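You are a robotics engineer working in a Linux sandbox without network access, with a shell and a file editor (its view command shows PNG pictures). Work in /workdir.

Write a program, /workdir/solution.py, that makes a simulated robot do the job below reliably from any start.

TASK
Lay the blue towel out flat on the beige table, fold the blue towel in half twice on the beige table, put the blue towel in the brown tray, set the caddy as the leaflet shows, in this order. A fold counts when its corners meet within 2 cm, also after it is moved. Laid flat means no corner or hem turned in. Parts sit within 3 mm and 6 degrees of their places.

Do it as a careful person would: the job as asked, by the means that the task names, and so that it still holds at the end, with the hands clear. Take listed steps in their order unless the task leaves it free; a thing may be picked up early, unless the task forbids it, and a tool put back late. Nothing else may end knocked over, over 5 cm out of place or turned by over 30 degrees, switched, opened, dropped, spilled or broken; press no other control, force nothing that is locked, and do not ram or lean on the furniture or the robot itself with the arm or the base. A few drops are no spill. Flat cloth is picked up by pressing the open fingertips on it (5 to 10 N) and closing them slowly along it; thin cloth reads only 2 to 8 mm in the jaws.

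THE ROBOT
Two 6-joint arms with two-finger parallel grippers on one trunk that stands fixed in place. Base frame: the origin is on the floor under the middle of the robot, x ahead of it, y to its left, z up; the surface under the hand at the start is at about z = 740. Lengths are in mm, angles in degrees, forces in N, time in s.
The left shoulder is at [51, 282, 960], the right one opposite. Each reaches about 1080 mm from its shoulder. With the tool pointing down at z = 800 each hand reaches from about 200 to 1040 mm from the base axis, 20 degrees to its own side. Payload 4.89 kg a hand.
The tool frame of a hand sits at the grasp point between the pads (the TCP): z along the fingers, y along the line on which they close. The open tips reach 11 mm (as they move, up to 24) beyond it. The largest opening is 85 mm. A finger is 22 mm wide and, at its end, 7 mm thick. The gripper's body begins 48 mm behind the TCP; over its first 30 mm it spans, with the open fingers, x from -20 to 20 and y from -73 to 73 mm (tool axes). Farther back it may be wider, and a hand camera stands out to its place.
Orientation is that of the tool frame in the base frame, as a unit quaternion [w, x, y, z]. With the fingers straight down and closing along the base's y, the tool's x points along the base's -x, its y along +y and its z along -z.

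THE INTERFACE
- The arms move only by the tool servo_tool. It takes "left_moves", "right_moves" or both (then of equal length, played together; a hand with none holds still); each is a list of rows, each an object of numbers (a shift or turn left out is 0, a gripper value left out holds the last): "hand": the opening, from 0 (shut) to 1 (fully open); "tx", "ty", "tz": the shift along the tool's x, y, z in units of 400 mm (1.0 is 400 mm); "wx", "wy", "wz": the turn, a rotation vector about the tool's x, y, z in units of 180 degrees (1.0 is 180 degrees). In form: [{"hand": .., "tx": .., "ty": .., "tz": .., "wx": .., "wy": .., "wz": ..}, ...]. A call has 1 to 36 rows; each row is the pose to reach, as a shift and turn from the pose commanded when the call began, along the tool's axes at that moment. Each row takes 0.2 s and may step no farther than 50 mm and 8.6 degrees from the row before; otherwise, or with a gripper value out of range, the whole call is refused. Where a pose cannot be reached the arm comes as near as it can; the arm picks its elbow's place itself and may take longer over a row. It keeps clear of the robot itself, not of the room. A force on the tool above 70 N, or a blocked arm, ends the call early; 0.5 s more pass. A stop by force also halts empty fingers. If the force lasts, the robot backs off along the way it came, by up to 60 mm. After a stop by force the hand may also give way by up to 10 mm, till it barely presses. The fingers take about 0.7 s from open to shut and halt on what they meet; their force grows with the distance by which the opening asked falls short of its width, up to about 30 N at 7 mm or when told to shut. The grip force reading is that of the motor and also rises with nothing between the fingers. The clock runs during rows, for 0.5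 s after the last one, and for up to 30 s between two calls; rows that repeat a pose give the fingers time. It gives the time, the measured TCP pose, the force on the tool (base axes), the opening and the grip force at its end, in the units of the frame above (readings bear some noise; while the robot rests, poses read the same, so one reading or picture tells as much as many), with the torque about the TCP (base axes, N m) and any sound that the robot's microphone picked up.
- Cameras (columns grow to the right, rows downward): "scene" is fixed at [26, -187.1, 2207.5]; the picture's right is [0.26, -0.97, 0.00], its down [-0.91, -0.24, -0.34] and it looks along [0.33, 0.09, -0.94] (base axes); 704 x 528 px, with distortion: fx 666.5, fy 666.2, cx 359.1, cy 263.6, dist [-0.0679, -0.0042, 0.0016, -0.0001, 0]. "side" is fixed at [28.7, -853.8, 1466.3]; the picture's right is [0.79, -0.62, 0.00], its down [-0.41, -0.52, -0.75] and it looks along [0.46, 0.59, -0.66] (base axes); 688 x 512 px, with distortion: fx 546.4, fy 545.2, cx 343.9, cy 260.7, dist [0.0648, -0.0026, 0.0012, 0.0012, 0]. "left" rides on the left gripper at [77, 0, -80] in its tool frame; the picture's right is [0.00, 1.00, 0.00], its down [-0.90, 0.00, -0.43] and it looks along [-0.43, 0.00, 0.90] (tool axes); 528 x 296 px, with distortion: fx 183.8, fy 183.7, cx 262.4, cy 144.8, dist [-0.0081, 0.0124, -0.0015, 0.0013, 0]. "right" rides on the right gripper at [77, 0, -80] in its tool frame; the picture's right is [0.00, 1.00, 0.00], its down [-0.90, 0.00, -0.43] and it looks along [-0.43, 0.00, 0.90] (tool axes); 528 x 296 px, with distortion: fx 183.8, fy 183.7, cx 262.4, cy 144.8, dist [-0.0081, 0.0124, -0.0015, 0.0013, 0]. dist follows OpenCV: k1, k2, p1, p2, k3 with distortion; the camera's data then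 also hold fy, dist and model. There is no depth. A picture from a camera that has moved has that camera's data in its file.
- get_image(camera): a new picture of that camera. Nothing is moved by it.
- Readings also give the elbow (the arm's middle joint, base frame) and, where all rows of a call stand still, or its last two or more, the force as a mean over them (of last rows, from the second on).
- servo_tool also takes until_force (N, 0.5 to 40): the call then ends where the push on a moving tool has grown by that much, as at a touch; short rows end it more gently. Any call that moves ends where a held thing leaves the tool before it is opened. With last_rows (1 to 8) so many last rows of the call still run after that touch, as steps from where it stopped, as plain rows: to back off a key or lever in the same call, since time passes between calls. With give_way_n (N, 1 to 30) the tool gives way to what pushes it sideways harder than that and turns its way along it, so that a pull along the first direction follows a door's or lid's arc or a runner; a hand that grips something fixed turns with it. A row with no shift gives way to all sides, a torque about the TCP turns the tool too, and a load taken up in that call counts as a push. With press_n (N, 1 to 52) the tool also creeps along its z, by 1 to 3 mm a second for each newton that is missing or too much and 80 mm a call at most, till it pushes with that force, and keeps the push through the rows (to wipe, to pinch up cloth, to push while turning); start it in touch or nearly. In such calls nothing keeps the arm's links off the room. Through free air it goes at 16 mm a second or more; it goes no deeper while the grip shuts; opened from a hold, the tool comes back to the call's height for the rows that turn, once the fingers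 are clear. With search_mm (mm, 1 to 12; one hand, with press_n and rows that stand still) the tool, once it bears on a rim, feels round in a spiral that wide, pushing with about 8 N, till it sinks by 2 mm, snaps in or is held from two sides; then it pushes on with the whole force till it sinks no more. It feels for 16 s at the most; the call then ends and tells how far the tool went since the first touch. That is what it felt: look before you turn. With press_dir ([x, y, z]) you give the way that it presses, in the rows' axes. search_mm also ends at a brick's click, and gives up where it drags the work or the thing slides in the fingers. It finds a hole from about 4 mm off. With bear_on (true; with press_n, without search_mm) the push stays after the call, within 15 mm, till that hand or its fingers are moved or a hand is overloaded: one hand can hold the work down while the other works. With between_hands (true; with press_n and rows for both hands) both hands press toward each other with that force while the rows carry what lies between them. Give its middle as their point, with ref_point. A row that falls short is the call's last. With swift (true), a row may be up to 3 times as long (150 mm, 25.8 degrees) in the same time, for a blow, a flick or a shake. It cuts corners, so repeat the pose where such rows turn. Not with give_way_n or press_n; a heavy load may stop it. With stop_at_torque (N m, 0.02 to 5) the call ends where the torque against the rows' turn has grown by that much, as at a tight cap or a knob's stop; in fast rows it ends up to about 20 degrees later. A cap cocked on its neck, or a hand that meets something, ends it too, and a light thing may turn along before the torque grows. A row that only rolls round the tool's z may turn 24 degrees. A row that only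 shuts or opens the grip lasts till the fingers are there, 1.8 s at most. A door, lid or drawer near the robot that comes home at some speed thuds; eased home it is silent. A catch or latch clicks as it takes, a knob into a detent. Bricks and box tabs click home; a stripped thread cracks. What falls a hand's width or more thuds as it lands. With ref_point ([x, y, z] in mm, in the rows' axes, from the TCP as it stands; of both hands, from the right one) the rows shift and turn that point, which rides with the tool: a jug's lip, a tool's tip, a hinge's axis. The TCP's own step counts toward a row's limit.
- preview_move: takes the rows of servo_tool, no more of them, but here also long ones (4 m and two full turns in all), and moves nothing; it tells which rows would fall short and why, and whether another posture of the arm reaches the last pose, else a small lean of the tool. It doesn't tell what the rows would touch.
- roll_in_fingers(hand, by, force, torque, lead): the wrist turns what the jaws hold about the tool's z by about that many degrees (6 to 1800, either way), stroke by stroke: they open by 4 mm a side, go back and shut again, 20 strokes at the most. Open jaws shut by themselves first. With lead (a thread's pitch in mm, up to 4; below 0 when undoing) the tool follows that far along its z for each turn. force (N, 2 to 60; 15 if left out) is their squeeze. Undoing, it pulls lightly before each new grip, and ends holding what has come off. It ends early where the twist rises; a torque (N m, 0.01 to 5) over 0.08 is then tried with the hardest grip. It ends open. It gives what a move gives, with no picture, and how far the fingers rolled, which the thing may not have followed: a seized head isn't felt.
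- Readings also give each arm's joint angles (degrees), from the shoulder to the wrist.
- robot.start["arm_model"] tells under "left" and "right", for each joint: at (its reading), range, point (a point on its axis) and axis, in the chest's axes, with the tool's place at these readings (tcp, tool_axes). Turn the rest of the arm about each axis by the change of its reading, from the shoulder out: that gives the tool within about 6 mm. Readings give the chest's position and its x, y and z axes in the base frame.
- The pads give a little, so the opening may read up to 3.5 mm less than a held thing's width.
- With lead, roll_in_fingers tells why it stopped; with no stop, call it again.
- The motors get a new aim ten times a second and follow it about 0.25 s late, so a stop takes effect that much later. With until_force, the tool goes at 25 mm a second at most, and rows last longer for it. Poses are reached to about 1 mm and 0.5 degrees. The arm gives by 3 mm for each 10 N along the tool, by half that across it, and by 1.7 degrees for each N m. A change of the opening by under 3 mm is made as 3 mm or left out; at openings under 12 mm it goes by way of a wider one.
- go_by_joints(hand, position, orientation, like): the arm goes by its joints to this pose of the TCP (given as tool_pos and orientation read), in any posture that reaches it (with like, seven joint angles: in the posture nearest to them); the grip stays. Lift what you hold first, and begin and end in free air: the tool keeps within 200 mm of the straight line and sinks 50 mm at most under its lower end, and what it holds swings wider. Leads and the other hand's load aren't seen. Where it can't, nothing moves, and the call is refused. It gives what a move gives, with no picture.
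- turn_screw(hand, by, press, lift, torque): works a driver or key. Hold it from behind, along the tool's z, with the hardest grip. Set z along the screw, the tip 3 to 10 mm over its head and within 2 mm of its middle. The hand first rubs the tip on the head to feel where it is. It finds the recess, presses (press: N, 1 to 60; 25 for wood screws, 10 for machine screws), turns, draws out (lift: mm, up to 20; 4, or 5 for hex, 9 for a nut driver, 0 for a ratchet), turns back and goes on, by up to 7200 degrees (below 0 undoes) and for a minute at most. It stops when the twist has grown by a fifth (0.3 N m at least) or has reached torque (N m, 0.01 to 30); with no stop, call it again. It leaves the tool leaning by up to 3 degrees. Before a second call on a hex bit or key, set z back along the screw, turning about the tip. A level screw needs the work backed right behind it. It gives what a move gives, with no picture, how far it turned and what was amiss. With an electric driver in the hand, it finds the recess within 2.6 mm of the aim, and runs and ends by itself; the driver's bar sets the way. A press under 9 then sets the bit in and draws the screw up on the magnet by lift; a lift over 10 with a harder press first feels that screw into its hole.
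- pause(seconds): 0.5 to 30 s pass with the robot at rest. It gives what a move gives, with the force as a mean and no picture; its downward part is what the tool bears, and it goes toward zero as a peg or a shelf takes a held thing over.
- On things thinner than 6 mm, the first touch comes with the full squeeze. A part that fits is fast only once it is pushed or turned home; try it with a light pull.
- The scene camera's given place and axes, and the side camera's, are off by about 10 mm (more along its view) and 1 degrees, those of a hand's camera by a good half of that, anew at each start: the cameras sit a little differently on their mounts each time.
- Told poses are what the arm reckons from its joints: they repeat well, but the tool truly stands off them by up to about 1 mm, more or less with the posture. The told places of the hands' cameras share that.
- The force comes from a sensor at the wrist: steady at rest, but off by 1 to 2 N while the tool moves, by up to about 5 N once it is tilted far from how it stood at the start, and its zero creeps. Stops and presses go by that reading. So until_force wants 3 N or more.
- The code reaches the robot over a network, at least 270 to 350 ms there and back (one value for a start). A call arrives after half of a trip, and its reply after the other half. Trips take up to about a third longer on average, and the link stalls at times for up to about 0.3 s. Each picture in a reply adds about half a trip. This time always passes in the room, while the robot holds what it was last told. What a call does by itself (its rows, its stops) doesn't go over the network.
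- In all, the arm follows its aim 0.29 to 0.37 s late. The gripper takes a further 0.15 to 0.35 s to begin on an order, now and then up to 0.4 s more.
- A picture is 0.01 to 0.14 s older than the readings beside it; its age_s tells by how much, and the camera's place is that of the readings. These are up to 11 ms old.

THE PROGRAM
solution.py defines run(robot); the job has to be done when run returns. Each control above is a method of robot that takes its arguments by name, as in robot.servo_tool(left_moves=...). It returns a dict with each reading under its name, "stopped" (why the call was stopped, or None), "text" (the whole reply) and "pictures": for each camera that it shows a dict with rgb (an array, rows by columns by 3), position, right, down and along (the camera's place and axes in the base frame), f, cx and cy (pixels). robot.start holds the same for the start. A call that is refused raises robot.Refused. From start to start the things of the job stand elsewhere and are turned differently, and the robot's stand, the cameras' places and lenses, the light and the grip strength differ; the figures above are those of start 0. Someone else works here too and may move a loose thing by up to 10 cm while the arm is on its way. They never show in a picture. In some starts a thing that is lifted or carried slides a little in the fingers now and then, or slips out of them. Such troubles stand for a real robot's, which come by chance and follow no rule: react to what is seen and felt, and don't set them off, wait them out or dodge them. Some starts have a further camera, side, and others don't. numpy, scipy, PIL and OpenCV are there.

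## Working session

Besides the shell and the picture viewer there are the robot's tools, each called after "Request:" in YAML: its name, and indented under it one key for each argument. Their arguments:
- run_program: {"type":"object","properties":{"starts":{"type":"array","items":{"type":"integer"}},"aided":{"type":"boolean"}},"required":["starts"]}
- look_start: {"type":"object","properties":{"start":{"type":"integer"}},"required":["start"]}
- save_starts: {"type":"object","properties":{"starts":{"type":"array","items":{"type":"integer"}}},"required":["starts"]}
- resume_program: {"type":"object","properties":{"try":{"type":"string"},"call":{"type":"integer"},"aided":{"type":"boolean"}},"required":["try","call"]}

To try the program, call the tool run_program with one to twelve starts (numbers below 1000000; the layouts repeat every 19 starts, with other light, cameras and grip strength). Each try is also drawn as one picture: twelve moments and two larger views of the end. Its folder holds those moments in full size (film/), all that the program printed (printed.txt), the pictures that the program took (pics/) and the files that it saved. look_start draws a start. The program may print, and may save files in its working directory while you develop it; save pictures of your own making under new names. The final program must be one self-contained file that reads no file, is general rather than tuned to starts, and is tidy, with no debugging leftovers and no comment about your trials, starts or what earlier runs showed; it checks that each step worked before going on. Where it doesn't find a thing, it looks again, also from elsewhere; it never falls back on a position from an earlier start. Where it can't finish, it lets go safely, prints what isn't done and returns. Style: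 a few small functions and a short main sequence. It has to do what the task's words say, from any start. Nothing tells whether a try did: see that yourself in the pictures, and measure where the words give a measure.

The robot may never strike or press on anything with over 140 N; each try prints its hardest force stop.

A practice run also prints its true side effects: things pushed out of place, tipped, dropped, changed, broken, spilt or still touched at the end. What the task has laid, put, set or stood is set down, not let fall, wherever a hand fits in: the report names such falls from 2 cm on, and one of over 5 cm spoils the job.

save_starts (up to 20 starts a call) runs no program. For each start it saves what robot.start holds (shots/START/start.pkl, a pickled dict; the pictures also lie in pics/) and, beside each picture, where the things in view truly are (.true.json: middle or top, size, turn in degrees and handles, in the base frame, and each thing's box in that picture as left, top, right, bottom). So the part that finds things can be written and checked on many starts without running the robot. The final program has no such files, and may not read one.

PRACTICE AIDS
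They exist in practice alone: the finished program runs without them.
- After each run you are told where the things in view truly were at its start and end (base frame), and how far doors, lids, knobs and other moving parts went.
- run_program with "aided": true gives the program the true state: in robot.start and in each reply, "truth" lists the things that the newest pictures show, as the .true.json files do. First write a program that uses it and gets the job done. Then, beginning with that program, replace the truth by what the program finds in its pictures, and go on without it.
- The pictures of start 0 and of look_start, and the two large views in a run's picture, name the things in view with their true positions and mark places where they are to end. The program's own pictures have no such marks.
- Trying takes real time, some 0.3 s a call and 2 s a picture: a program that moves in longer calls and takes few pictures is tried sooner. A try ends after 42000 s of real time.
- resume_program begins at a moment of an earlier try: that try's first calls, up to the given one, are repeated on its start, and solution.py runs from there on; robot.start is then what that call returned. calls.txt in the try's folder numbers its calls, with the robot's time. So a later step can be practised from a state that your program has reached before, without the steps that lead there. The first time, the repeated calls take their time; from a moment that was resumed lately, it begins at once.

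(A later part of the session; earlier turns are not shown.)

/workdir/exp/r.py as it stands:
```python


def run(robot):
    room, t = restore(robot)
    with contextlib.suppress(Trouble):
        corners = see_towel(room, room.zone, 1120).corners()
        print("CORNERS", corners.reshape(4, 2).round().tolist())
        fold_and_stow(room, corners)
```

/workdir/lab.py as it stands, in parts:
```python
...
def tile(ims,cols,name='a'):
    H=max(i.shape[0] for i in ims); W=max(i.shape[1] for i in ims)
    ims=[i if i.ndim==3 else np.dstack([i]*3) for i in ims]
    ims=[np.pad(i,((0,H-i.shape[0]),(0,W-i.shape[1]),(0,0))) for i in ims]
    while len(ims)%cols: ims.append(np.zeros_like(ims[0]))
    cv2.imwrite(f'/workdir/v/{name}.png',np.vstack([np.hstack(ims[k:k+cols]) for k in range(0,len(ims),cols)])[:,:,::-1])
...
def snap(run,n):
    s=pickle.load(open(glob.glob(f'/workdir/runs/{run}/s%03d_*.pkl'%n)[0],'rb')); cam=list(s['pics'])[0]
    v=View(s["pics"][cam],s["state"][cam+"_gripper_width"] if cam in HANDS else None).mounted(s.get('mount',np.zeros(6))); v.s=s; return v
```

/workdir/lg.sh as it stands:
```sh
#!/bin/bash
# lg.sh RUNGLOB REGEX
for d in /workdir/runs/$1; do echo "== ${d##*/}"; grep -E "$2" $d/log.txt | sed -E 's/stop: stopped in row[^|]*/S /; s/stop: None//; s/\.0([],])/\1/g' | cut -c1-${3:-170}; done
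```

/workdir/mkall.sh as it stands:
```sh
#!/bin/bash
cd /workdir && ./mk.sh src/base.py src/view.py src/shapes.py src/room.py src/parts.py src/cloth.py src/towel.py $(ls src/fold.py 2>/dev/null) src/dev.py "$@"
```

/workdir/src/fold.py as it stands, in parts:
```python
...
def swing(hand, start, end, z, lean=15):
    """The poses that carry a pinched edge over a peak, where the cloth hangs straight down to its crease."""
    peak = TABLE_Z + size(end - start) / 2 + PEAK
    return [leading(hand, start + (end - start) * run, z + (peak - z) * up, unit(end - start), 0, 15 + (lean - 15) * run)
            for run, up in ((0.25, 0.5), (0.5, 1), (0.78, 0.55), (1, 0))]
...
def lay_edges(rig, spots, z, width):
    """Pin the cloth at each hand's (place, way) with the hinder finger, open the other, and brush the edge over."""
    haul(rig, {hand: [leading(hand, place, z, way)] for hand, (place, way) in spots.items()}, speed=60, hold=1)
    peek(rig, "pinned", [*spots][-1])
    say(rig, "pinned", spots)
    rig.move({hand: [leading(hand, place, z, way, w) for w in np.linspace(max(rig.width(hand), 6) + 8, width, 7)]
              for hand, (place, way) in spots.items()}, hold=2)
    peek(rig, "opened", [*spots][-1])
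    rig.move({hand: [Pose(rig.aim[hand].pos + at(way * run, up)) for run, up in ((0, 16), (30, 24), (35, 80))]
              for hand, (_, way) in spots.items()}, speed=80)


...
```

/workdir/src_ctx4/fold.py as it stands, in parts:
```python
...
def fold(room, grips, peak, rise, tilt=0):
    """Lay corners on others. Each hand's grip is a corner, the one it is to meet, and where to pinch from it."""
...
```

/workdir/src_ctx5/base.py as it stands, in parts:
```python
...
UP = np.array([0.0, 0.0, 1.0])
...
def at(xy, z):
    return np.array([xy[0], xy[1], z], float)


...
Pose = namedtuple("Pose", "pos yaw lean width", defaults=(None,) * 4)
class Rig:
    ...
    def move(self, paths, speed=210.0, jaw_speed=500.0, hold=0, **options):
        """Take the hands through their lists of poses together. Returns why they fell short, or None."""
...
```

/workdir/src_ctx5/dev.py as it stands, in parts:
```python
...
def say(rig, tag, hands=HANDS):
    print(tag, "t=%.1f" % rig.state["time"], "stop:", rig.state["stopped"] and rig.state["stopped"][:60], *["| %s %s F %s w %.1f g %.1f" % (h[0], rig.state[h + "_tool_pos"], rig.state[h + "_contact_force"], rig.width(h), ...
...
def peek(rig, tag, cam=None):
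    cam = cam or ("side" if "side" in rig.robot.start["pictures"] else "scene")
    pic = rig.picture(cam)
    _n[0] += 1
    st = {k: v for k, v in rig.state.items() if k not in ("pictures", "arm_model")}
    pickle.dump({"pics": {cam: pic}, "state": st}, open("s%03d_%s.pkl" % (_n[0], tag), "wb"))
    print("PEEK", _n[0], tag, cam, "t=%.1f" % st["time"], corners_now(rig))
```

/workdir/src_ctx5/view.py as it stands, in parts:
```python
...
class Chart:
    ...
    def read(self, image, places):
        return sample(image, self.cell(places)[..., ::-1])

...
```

View /workdir/v/a.png

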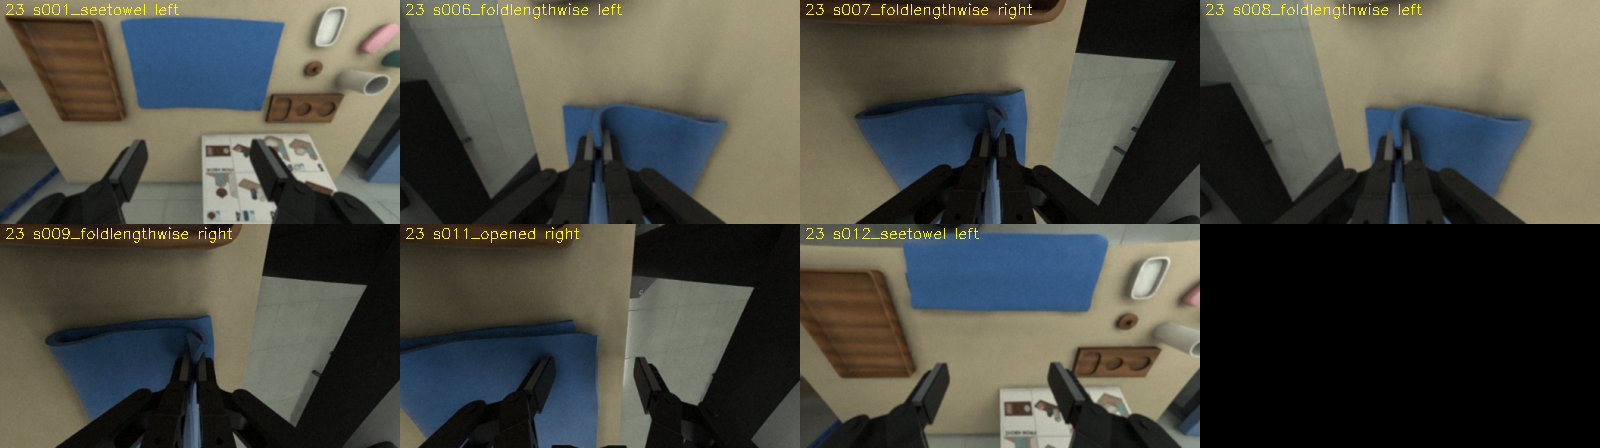

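```bash
cd /workdir && tail -12 runs/024_start23/calls.txt | cut -c1-250; ls runs/024_start23/film runs/024_start23/pics | head -50; python3 - <<'EOF'
import pickle
for n in ('s010_pinned','s011_opened'):
    s=pickle.load(open(f'runs/024_start23/{n}.pkl','rb'))['state']
    print({k:v for k,v in s.items() if 'tool_pos' in k or 'force' in k or 'width' in k or 'orient' in k})
EOF
```

```text
168 340.6 s get_image
169 345.6 s servo_tool
170 346.0 s get_image
171 346.5 s get_image
172 348.2 s servo_tool
173 348.5 s get_image
174 351.5 s servo_tool
175 351.8 s get_image
176 354.4 s servo_tool
177 358.6 s servo_tool
178 362.7 s servo_tool
179 363.1 s get_image
runs/024_start23/film:
00_302s.png
01_302s.png
02_318s.png
03_318s.png
04_318s.png
05_334s.png
06_334s.png
07_354s.png
08_354s.png
09_354s.png
10_363s.png
11_363s.png

runs/024_start23/pics:
187_left.json
187_left.png
189_left.json
189_left.png
195_left.json
195_left.png
197_right.json
197_right.png
203_right.json
203_right.png
205_left.json
205_left.png
206_right.json
206_right.png
208_left.json
208_left.png
209_right.json
209_right.png
211_right.json
211_right.png
213_right.json
213_right.png
218_left.json
218_left.png
{'left_tool_pos': [412.5, 516.5, 773.6], 'left_orientation': [-0.096, 0.708, 0.694, -0.09], 'left_contact_force': [-0.8, -2.9, 3.9], 'left_gripper_width': 4.4, 'left_grasp_force': 26.4, 'right_tool_pos': [396.6, 118.1, 774.2], 'right_orientation': [-0.095, -0.695, 0.707, 0.093], 'right_contact_force': [-0.2, 2.6, 4.3], 'right_gripper_width': 4.4, 'right_grasp_force': 26.6}
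{'left_tool_pos': [378.1, 516.1, 775.7], 'left_orientation': [-0.092, 0.708, 0.694, -0.091], 'left_contact_force': [0.1, -0.6, 0.8], 'left_gripper_width': 68.8, 'left_grasp_force': 0.2, 'right_tool_pos': [361.3, 117.0, 775.4], 'right_orientation': [-0.091, -0.695, 0.708, 0.089], 'right_contact_force': [0.8, 0.4, 1.2], 'right_gripper_width': 68.8, 'right_grasp_force': 0.3, 'left_mean force': [0.05, -0.52, 0.79], 'right_mean force': [0.89, 0.16, 0.77]}
```

View /workdir/runs/024_start23/film.png

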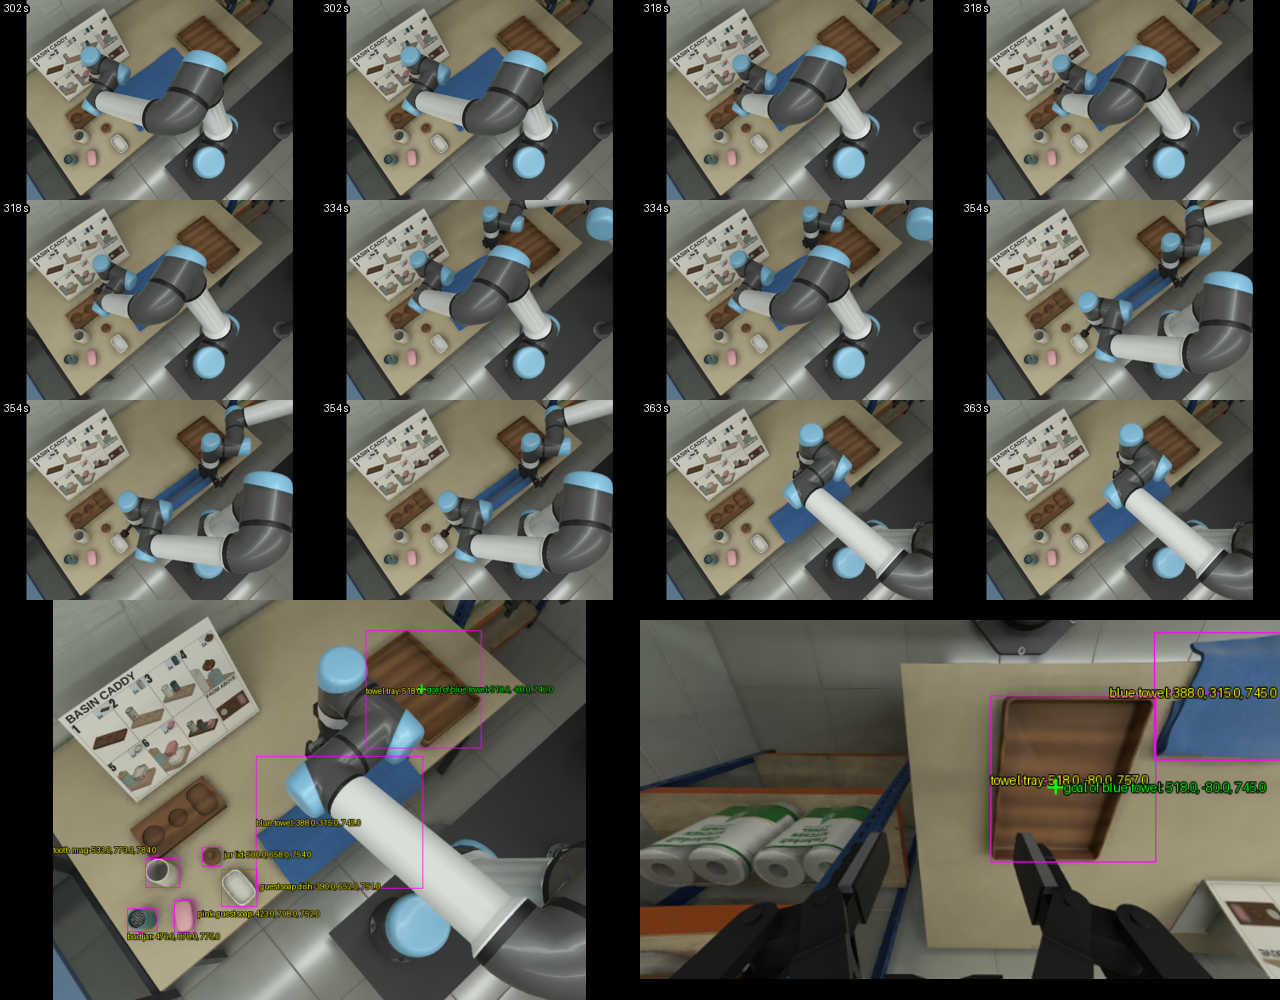

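```bash
cd /workdir && python3 - <<'EOF'
import cv2,numpy as np
a=cv2.imread('runs/024_start23/film/07_354s.png'); print(a.shape)
b=cv2.imread('runs/024_start23/pics/213_right.png')
a=cv2.resize(a[90:400,250:600],None,fx=2.6,fy=2.6,interpolation=cv2.INTER_CUBIC)
b=cv2.resize(b[80:296,100:400],None,fx=2.6,fy=2.6,interpolation=cv2.INTER_CUBIC)
b=np.pad(b,((0,a.shape[0]-b.shape[0]),(0,0),(0,0)))
cv2.imwrite('v/a.png',np.clip(np.hstack([a,b])*1.5,0,255).astype(np.uint8))
EOF
```

```text
(400, 640, 3)
```

View /workdir/v/a.png

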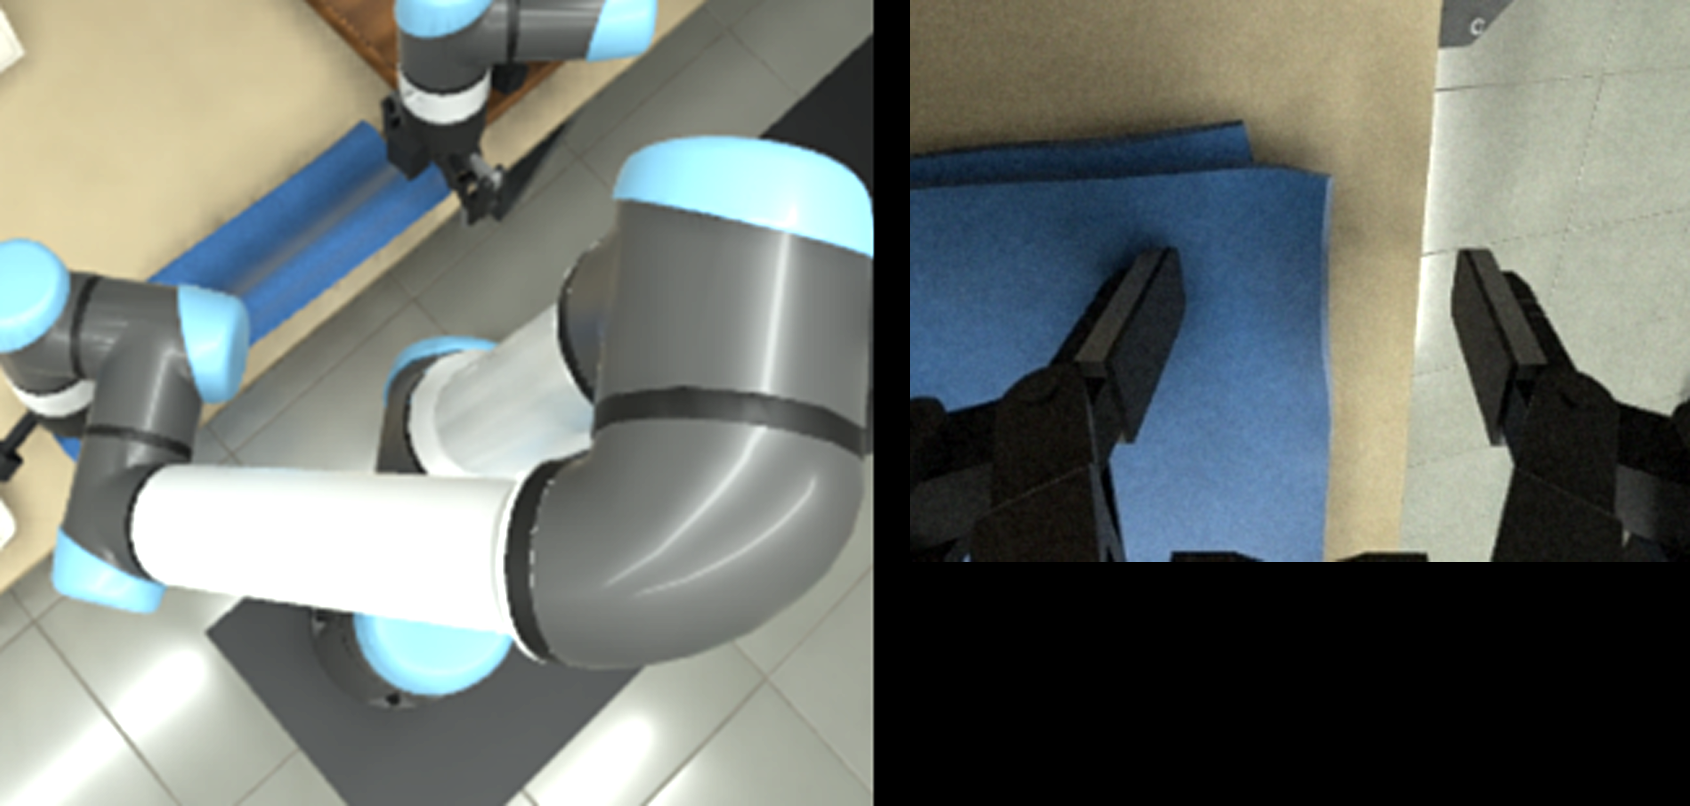

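```bash
cd /workdir && python3 - <<'EOF'
import cv2,numpy as np
ims=[cv2.imread('runs/024_start23/film/%s.png'%n) for n in ('07_354s','09_354s','10_363s')]
print([np.abs(ims[0].astype(int)-i).mean() for i in ims])
ims=[cv2.resize(a[100:310,260:480],None,fx=2.4,fy=2.4,interpolation=cv2.INTER_CUBIC) for a in ims]
cv2.imwrite('v/a.png',np.clip(np.hstack(ims)*1.4,0,255).astype(np.uint8))
EOF
cat runs/024_start23/printed.txt | head; ls runs/024_start23
```

```text
[np.float64(0.0), np.float64(0.0), np.float64(19.847192708333335)]
calls.txt
film
film.png
log.txt
pics
printed.txt
s001_seetowel.pkl
s002_pinch.pkl
s003_shut.pkl
s004_pinch.pkl
s005_shut.pkl
s006_foldlengthwise.pkl
s007_foldlengthwise.pkl
s008_foldlengthwise.pkl
s009_foldlengthwise.pkl
s010_pinned.pkl
s011_opened.pkl
s012_seetowel.pkl
solution.py
```

View /workdir/v/a.png

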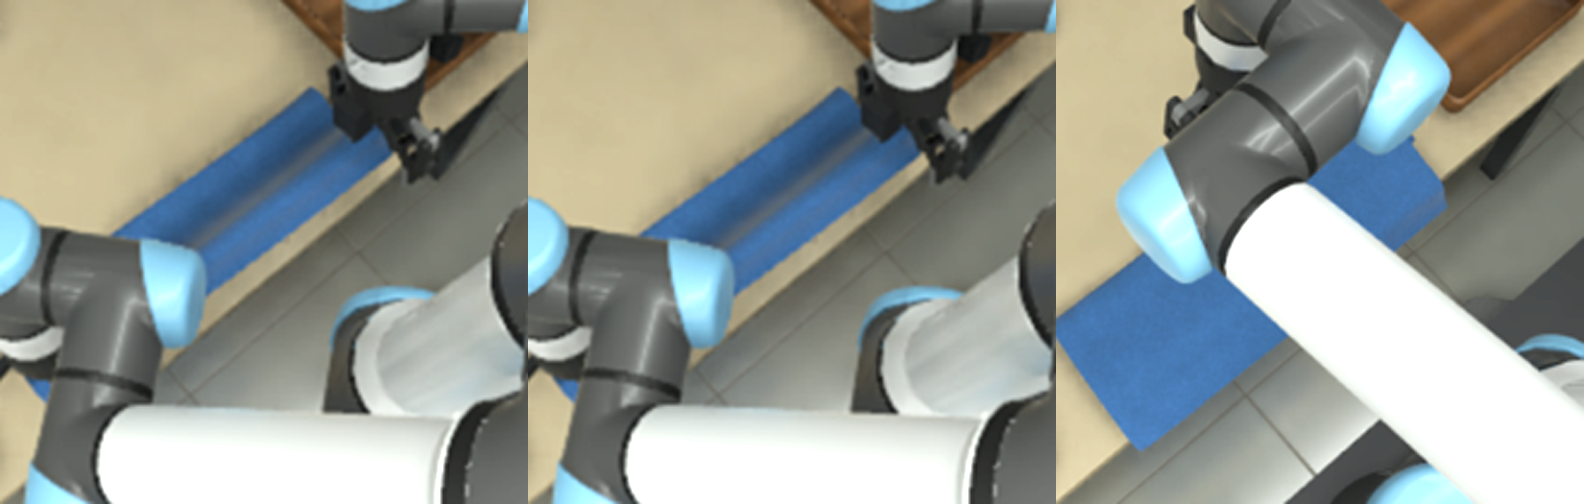

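```bash
cd /workdir && python3 - <<'EOF'
s=open('src/fold.py').read()
s=s.replace('''    rig.move({hand: [Pose(rig.aim[hand].pos + at(way * run, up)) for run, up in ((0, 16), (30, 24), (35, 80))]
              for hand, (_, way) in spots.items()}, speed=80)
''','''    rig.move({hand: [Pose(rig.aim[hand].pos + UP * 20)] for hand in spots}, speed=80, hold=1)
    for hand in spots:
        peek(rig, "raised", hand)
    say(rig, "raised", spots)
    rig.move({hand: [Pose(rig.aim[hand].pos + UP * 60)] for hand in spots}, speed=80)
    for hand in spots:
        peek(rig, "raised", hand)
''')
open('src/fold.py','w').write(s)
EOF
./mkall.sh exp/states.py exp/r.py
```

```text
1349 /workdir/solution.py
```

Request:
resume_program:
  try: "013_start23"
  call: 148
  aided: true

```text
start 23: the program ran to its end; ended at 495 s after 97 calls; force stops 0; side effects: none; picture: runs/025_start23/film.png
truly, at the start (base frame, mm): blue towel middle [581.0, 265.0, 761.0], its own corners [[536.0, 234.0, 743.0], [657.0, 224.0, 743.0], [618.0, 439.0, 744.0], [477.0, 231.0, 759.0]], 30% lying open; beige table top [678.0, 300.0, 740.0], turned -90.0 degrees; brown tray top [518.0, -80.0, 745.0], turned -90.0 degrees; tooth mug middle [533.0, 773.0, 784.0], turned 172.0 degrees; bud jar middle [510.0, 664.0, 775.0], turned -164.0 degrees; jar lid middle [407.0, 509.0, 754.0], turned -88.0 degrees; guest soap dish middle [388.0, 605.0, 751.0], turned -89.0 degrees; pink guest soap middle [431.0, 784.0, 752.0], turned 49.0 degrees; towel tray middle [518.0, -80.0, 757.0], turned -90.0 degrees
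truly, at the end (base frame, mm): blue towel middle [519.0, -74.0, 757.0], its own corners [[636.0, -20.0, 748.0], [647.0, -20.0, 752.0], [628.0, -14.0, 760.0], [611.0, -13.0, 776.0]], 27% lying open; beige table top [678.0, 300.0, 740.0], turned -90.0 degrees; brown tray top [518.0, -80.0, 745.0], turned -90.0 degrees; tooth mug middle [533.0, 773.0, 784.0], turned 172.0 degrees; bud jar middle [476.0, 878.0, 775.0], turned -164.0 degrees; jar lid middle [500.0, 658.0, 754.0], turned -88.0 degrees; guest soap dish middle [390.0, 652.0, 751.0], turned -88.0 degrees; pink guest soap middle [423.0, 798.0, 752.0], turned 60.0 degrees; towel tray middle [518.0, -80.0, 757.0], turned -90.0 degrees; basin caddy middle [638.0, 665.0, 749.0], turned -90.0 degrees
```

```bash
cd /workdir; ./lg.sh 025_start23 "SHORT|GAPS|GOAL|PEEK|seetowel|OBLONG|TROUBLE|WHY|^shut|^raised|^pinned|IN TRAY" 200 | head -70; python3 show.py 025_start23 left,right,side,scene raised,opened,seetowel,foldacross,hung 4 400
```

```text
== 025_start23
LOOK 1 seetowel left t=308.4 ('(375,537,744) (642,517,757) (630,82,743) (367,81,743)', 0.98)
shut t=321.9  | l [615.5, 495.6, 777] F [-0.5, -0.1, 0] w 4.8 g 26.7
PEEK 3 shut left t=321.9 ('(378,538,744) (617,504,783) (630,82,743) (367,82,743)', 0.96)
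shut t=335.7  | r [606.1, 110.6, 777.5] F [0.1, 0.3, -0.3] w 4.4 g 26.6
PEEK 5 shut right t=335.7 ('(377,537,744) (617,504,783) (604,80,759) (373,81,743)', 0.94)
SHORT 1 edge 3.5 crease 0.0 length 139.5
SHORT 1 edge -3.0 crease 11.0 length 144.0
GAPS {'left': 7, 'right': 16} ('(370,537,744) (421,523,789) (409,85,765) (373,81,743)', 0.51)
SHORT 1 edge 5.5 crease -4.0 length 137.5
SHORT 1 edge -2.5 crease -1.5 length 132.0
GAPS {'left': 3, 'right': -8} ('(368,536,744) (414,524,788) (393,86,764) (370,82,743)', 0.49)
SHORT 1 edge 8.5 crease -7.5 length 137.0
SHORT 1 edge -1.5 crease 5.0 length 139.5
GAPS {'left': 2, 'right': 7} ('(365,537,744) (411,524,788) (402,87,765) (370,82,743)', 0.5)
SHORT 1 edge 10.0 crease -8.5 length 137.5
SHORT 1 edge -1.5 crease -0.5 length 134.0
GAPS {'left': 3, 'right': -4} ('(363,536,744) (409,524,789) (395,86,765) (370,82,743)', 0.49)
PEEK 14 pinned right t=360.0 ('(364,537,745) (409,525,779) (394,87,756) (370,82,743)', 0.49)
pinned t=360.0  | l [407.5, 516.5, 773.4] F [-0.6, -2.8, 3.7] w 4.4 g 26.5 | r [396.1, 117.6, 774.1] F [0, 0.8, 3.9] w 4.4 g 26.5
PEEK 15 opened right t=363.3 ('(364,537,743) (364,542,747) (354,89,760) (369,81,743)', 0.51)
PEEK 16 raised left t=365.3 ('(363,535,743) (363,540,747) (356,86,749) (370,81,743)', 0.51)
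PEEK 17 raised right t=365.3 ('(363,535,743) (363,540,747) (356,86,749) (370,81,743)', 0.51)
raised t=365.3  | l [372.1, 516.6, 794.9] F [-0.2, -0.4, 0.5] w 68.8 g 0.1 | r [361.2, 117, 793.9] F [0.9, 0.6, -0.3] w 68.4 g 0.0
PEEK 18 raised left t=368.1 ('(360,521,743) (360,526,747) (356,82,817) (360,75,743)', 0.49)
PEEK 19 raised right t=368.1 ('(360,521,743) (360,526,747) (356,83,817) (360,75,743)', 0.49)
LOOK 20 seetowel left t=377.5 ('(360,516,743) (360,521,747) (344,75,751) (356,71,743)', 0.51)
OBLONG? [145.7 474. ] 0.920 [[347, 70], [360, 526], [489, 57], [495, 527]]
shut t=390.6  | l [390.2, 99.5, 778.8] F [-0.4, 0.2, -0.5] w 9.2 g 19.9
PEEK 22 shut left t=390.6 ('(361,515,743) (361,520,747) (355,93,785) (368,90,754)', 0.49)
SHORT 2 edge 3.0 crease 9.5 length 245.5
GOAL corner [363.  521.3] end [402.8 442.3] gap [-1.3 25.2] ('(361,513,743) (362,518,747) (370,451,799) (382,432,787)', 0.28)
SHORT 2 edge 2.0 crease -0.5 length 234.5
GOAL corner [363.5 526.1] end [401.6 467.5] gap [1.8 2.8] ('(361,516,743) (362,521,747) (365,457,792) (383,449,774)', 0.27)
SHORT 2 edge 2.5 crease -4.0 length 231.5
GOAL corner [362.9 523.5] end [403.4 470.4] gap [-0.3 -3. ] ('(361,516,743) (362,521,747) (370,479,794) (385,459,787)', 0.27)
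PEEK 29 pinned left t=432.5 ('(361,516,743) (362,521,747) (371,481,786) (386,461,781)', 0.27)
pinned t=432.5  | l [404, 484.4, 783.2] F [-0.1, -0.9, 1] w 6.8 g 13.6
PEEK 30 opened left t=435.1 ('(361,516,743) (362,521,747) (367,502,781) (370,480,787)', 0.27)
LOOK 31 seetowel left t=443.6 ('(361,516,743) (362,523,748) (363,510,755) (369,496,772)', 0.27)
OBLONG? [144.3 238.3] 0.910 [[356, 288], [362, 523], [496, 291], [500, 519]]
shut t=464.6  | l [418.7, 495.9, 783.6] F [0, -0.6, 0.4] w 10.0 g 20.7
PEEK 34 shut left t=464.6 ('(379,517,762) (379,521,766) (367,507,789) (381,477,798)', 0.24)
PEEK 35 hung left t=471.6 ('(416,-22,986) (424,-27,995) (398,-18,1018) (373,-27,1007)', 0.07)
PEEK 36 pinned left t=477.9 ('(603,-21,779) (604,-27,792) (572,-18,809) (554,-26,799)', 0.24)
pinned t=477.9  | l [576, -70.9, 800.8] F [-1.4, 0.2, 0] w 9.6 g 19.1
PEEK 37 opened left t=481.2 ('(636,-20,748) (647,-20,752) (628,-14,760) (611,-13,776)', 0.27)
PEEK 38 raised left t=483.3 ('(636,-20,748) (647,-20,752) (628,-14,760) (611,-13,776)', 0.27)
raised t=483.3  | l [615.7, -70.2, 819.1] F [-0.5, 0.4, -1] w 78.0 g 0.1
PEEK 39 raised left t=485.6 ('(636,-20,748) (647,-20,752) (628,-14,760) (611,-13,776)', 0.27)
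LOOK 40 seetowel right t=494.2 ('(636,-20,748) (647,-20,752) (628,-14,760) (611,-13,776)', 0.27)
IN TRAY [517.3 -80.1   0.3] -25.99080823192653
OBLONG? [150.4 243.9] 0.943 [[402, -142], [406, 2], [639, -152], [648, -8]]
```

View /workdir/v/a.png

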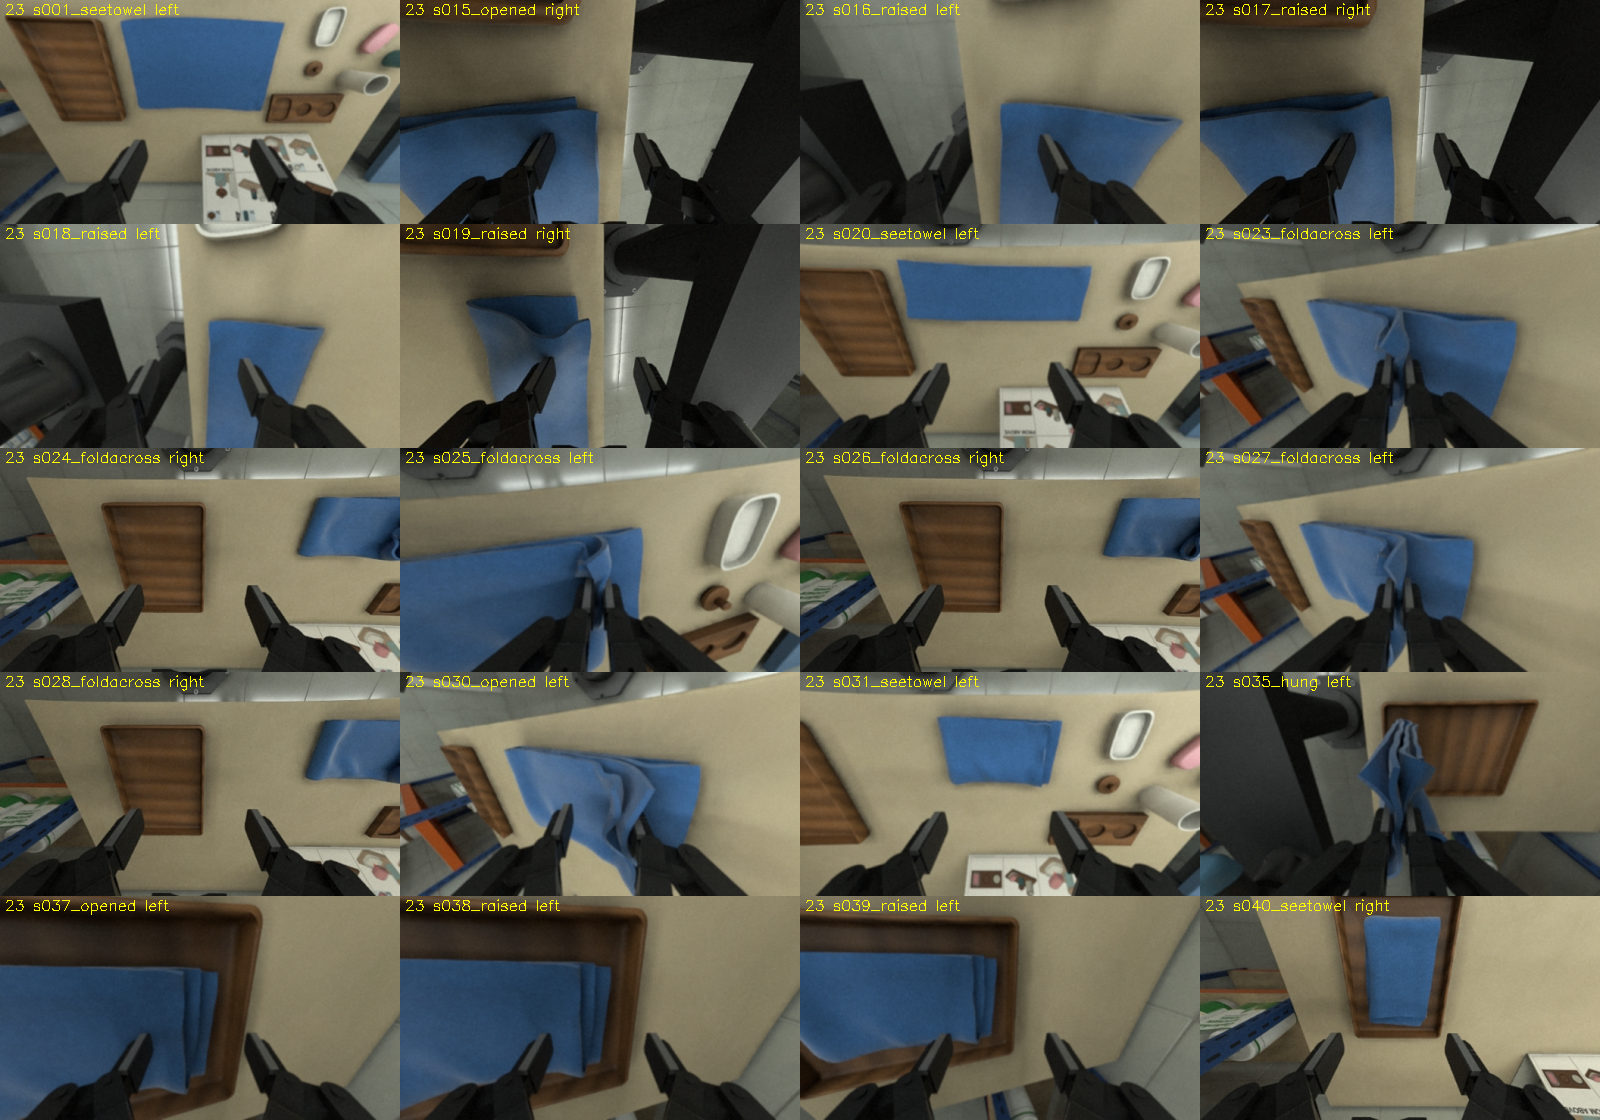

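```bash
cd /workdir
python3 - <<'EOF'
from lab import *
ims=[]
for n,box in ((31,(20,130,170,360)),(33,(0,296,100,528)),(34,(60,296,130,400)),(35,(40,296,130,400)),(37,(60,296,130,400)),(39,(60,296,130,400))):
    v=snap('025_start23',n); im=v.rgb[box[0]:box[1],box[2]:box[3]]
    im=cv2.resize(im,(528,int(528*im.shape[0]/im.shape[1])),interpolation=cv2.INTER_CUBIC)
    ims.append(np.clip(im*1.5,0,255).astype(np.uint8))
tile(ims,3)
EOF
```

```text
(no output)
```

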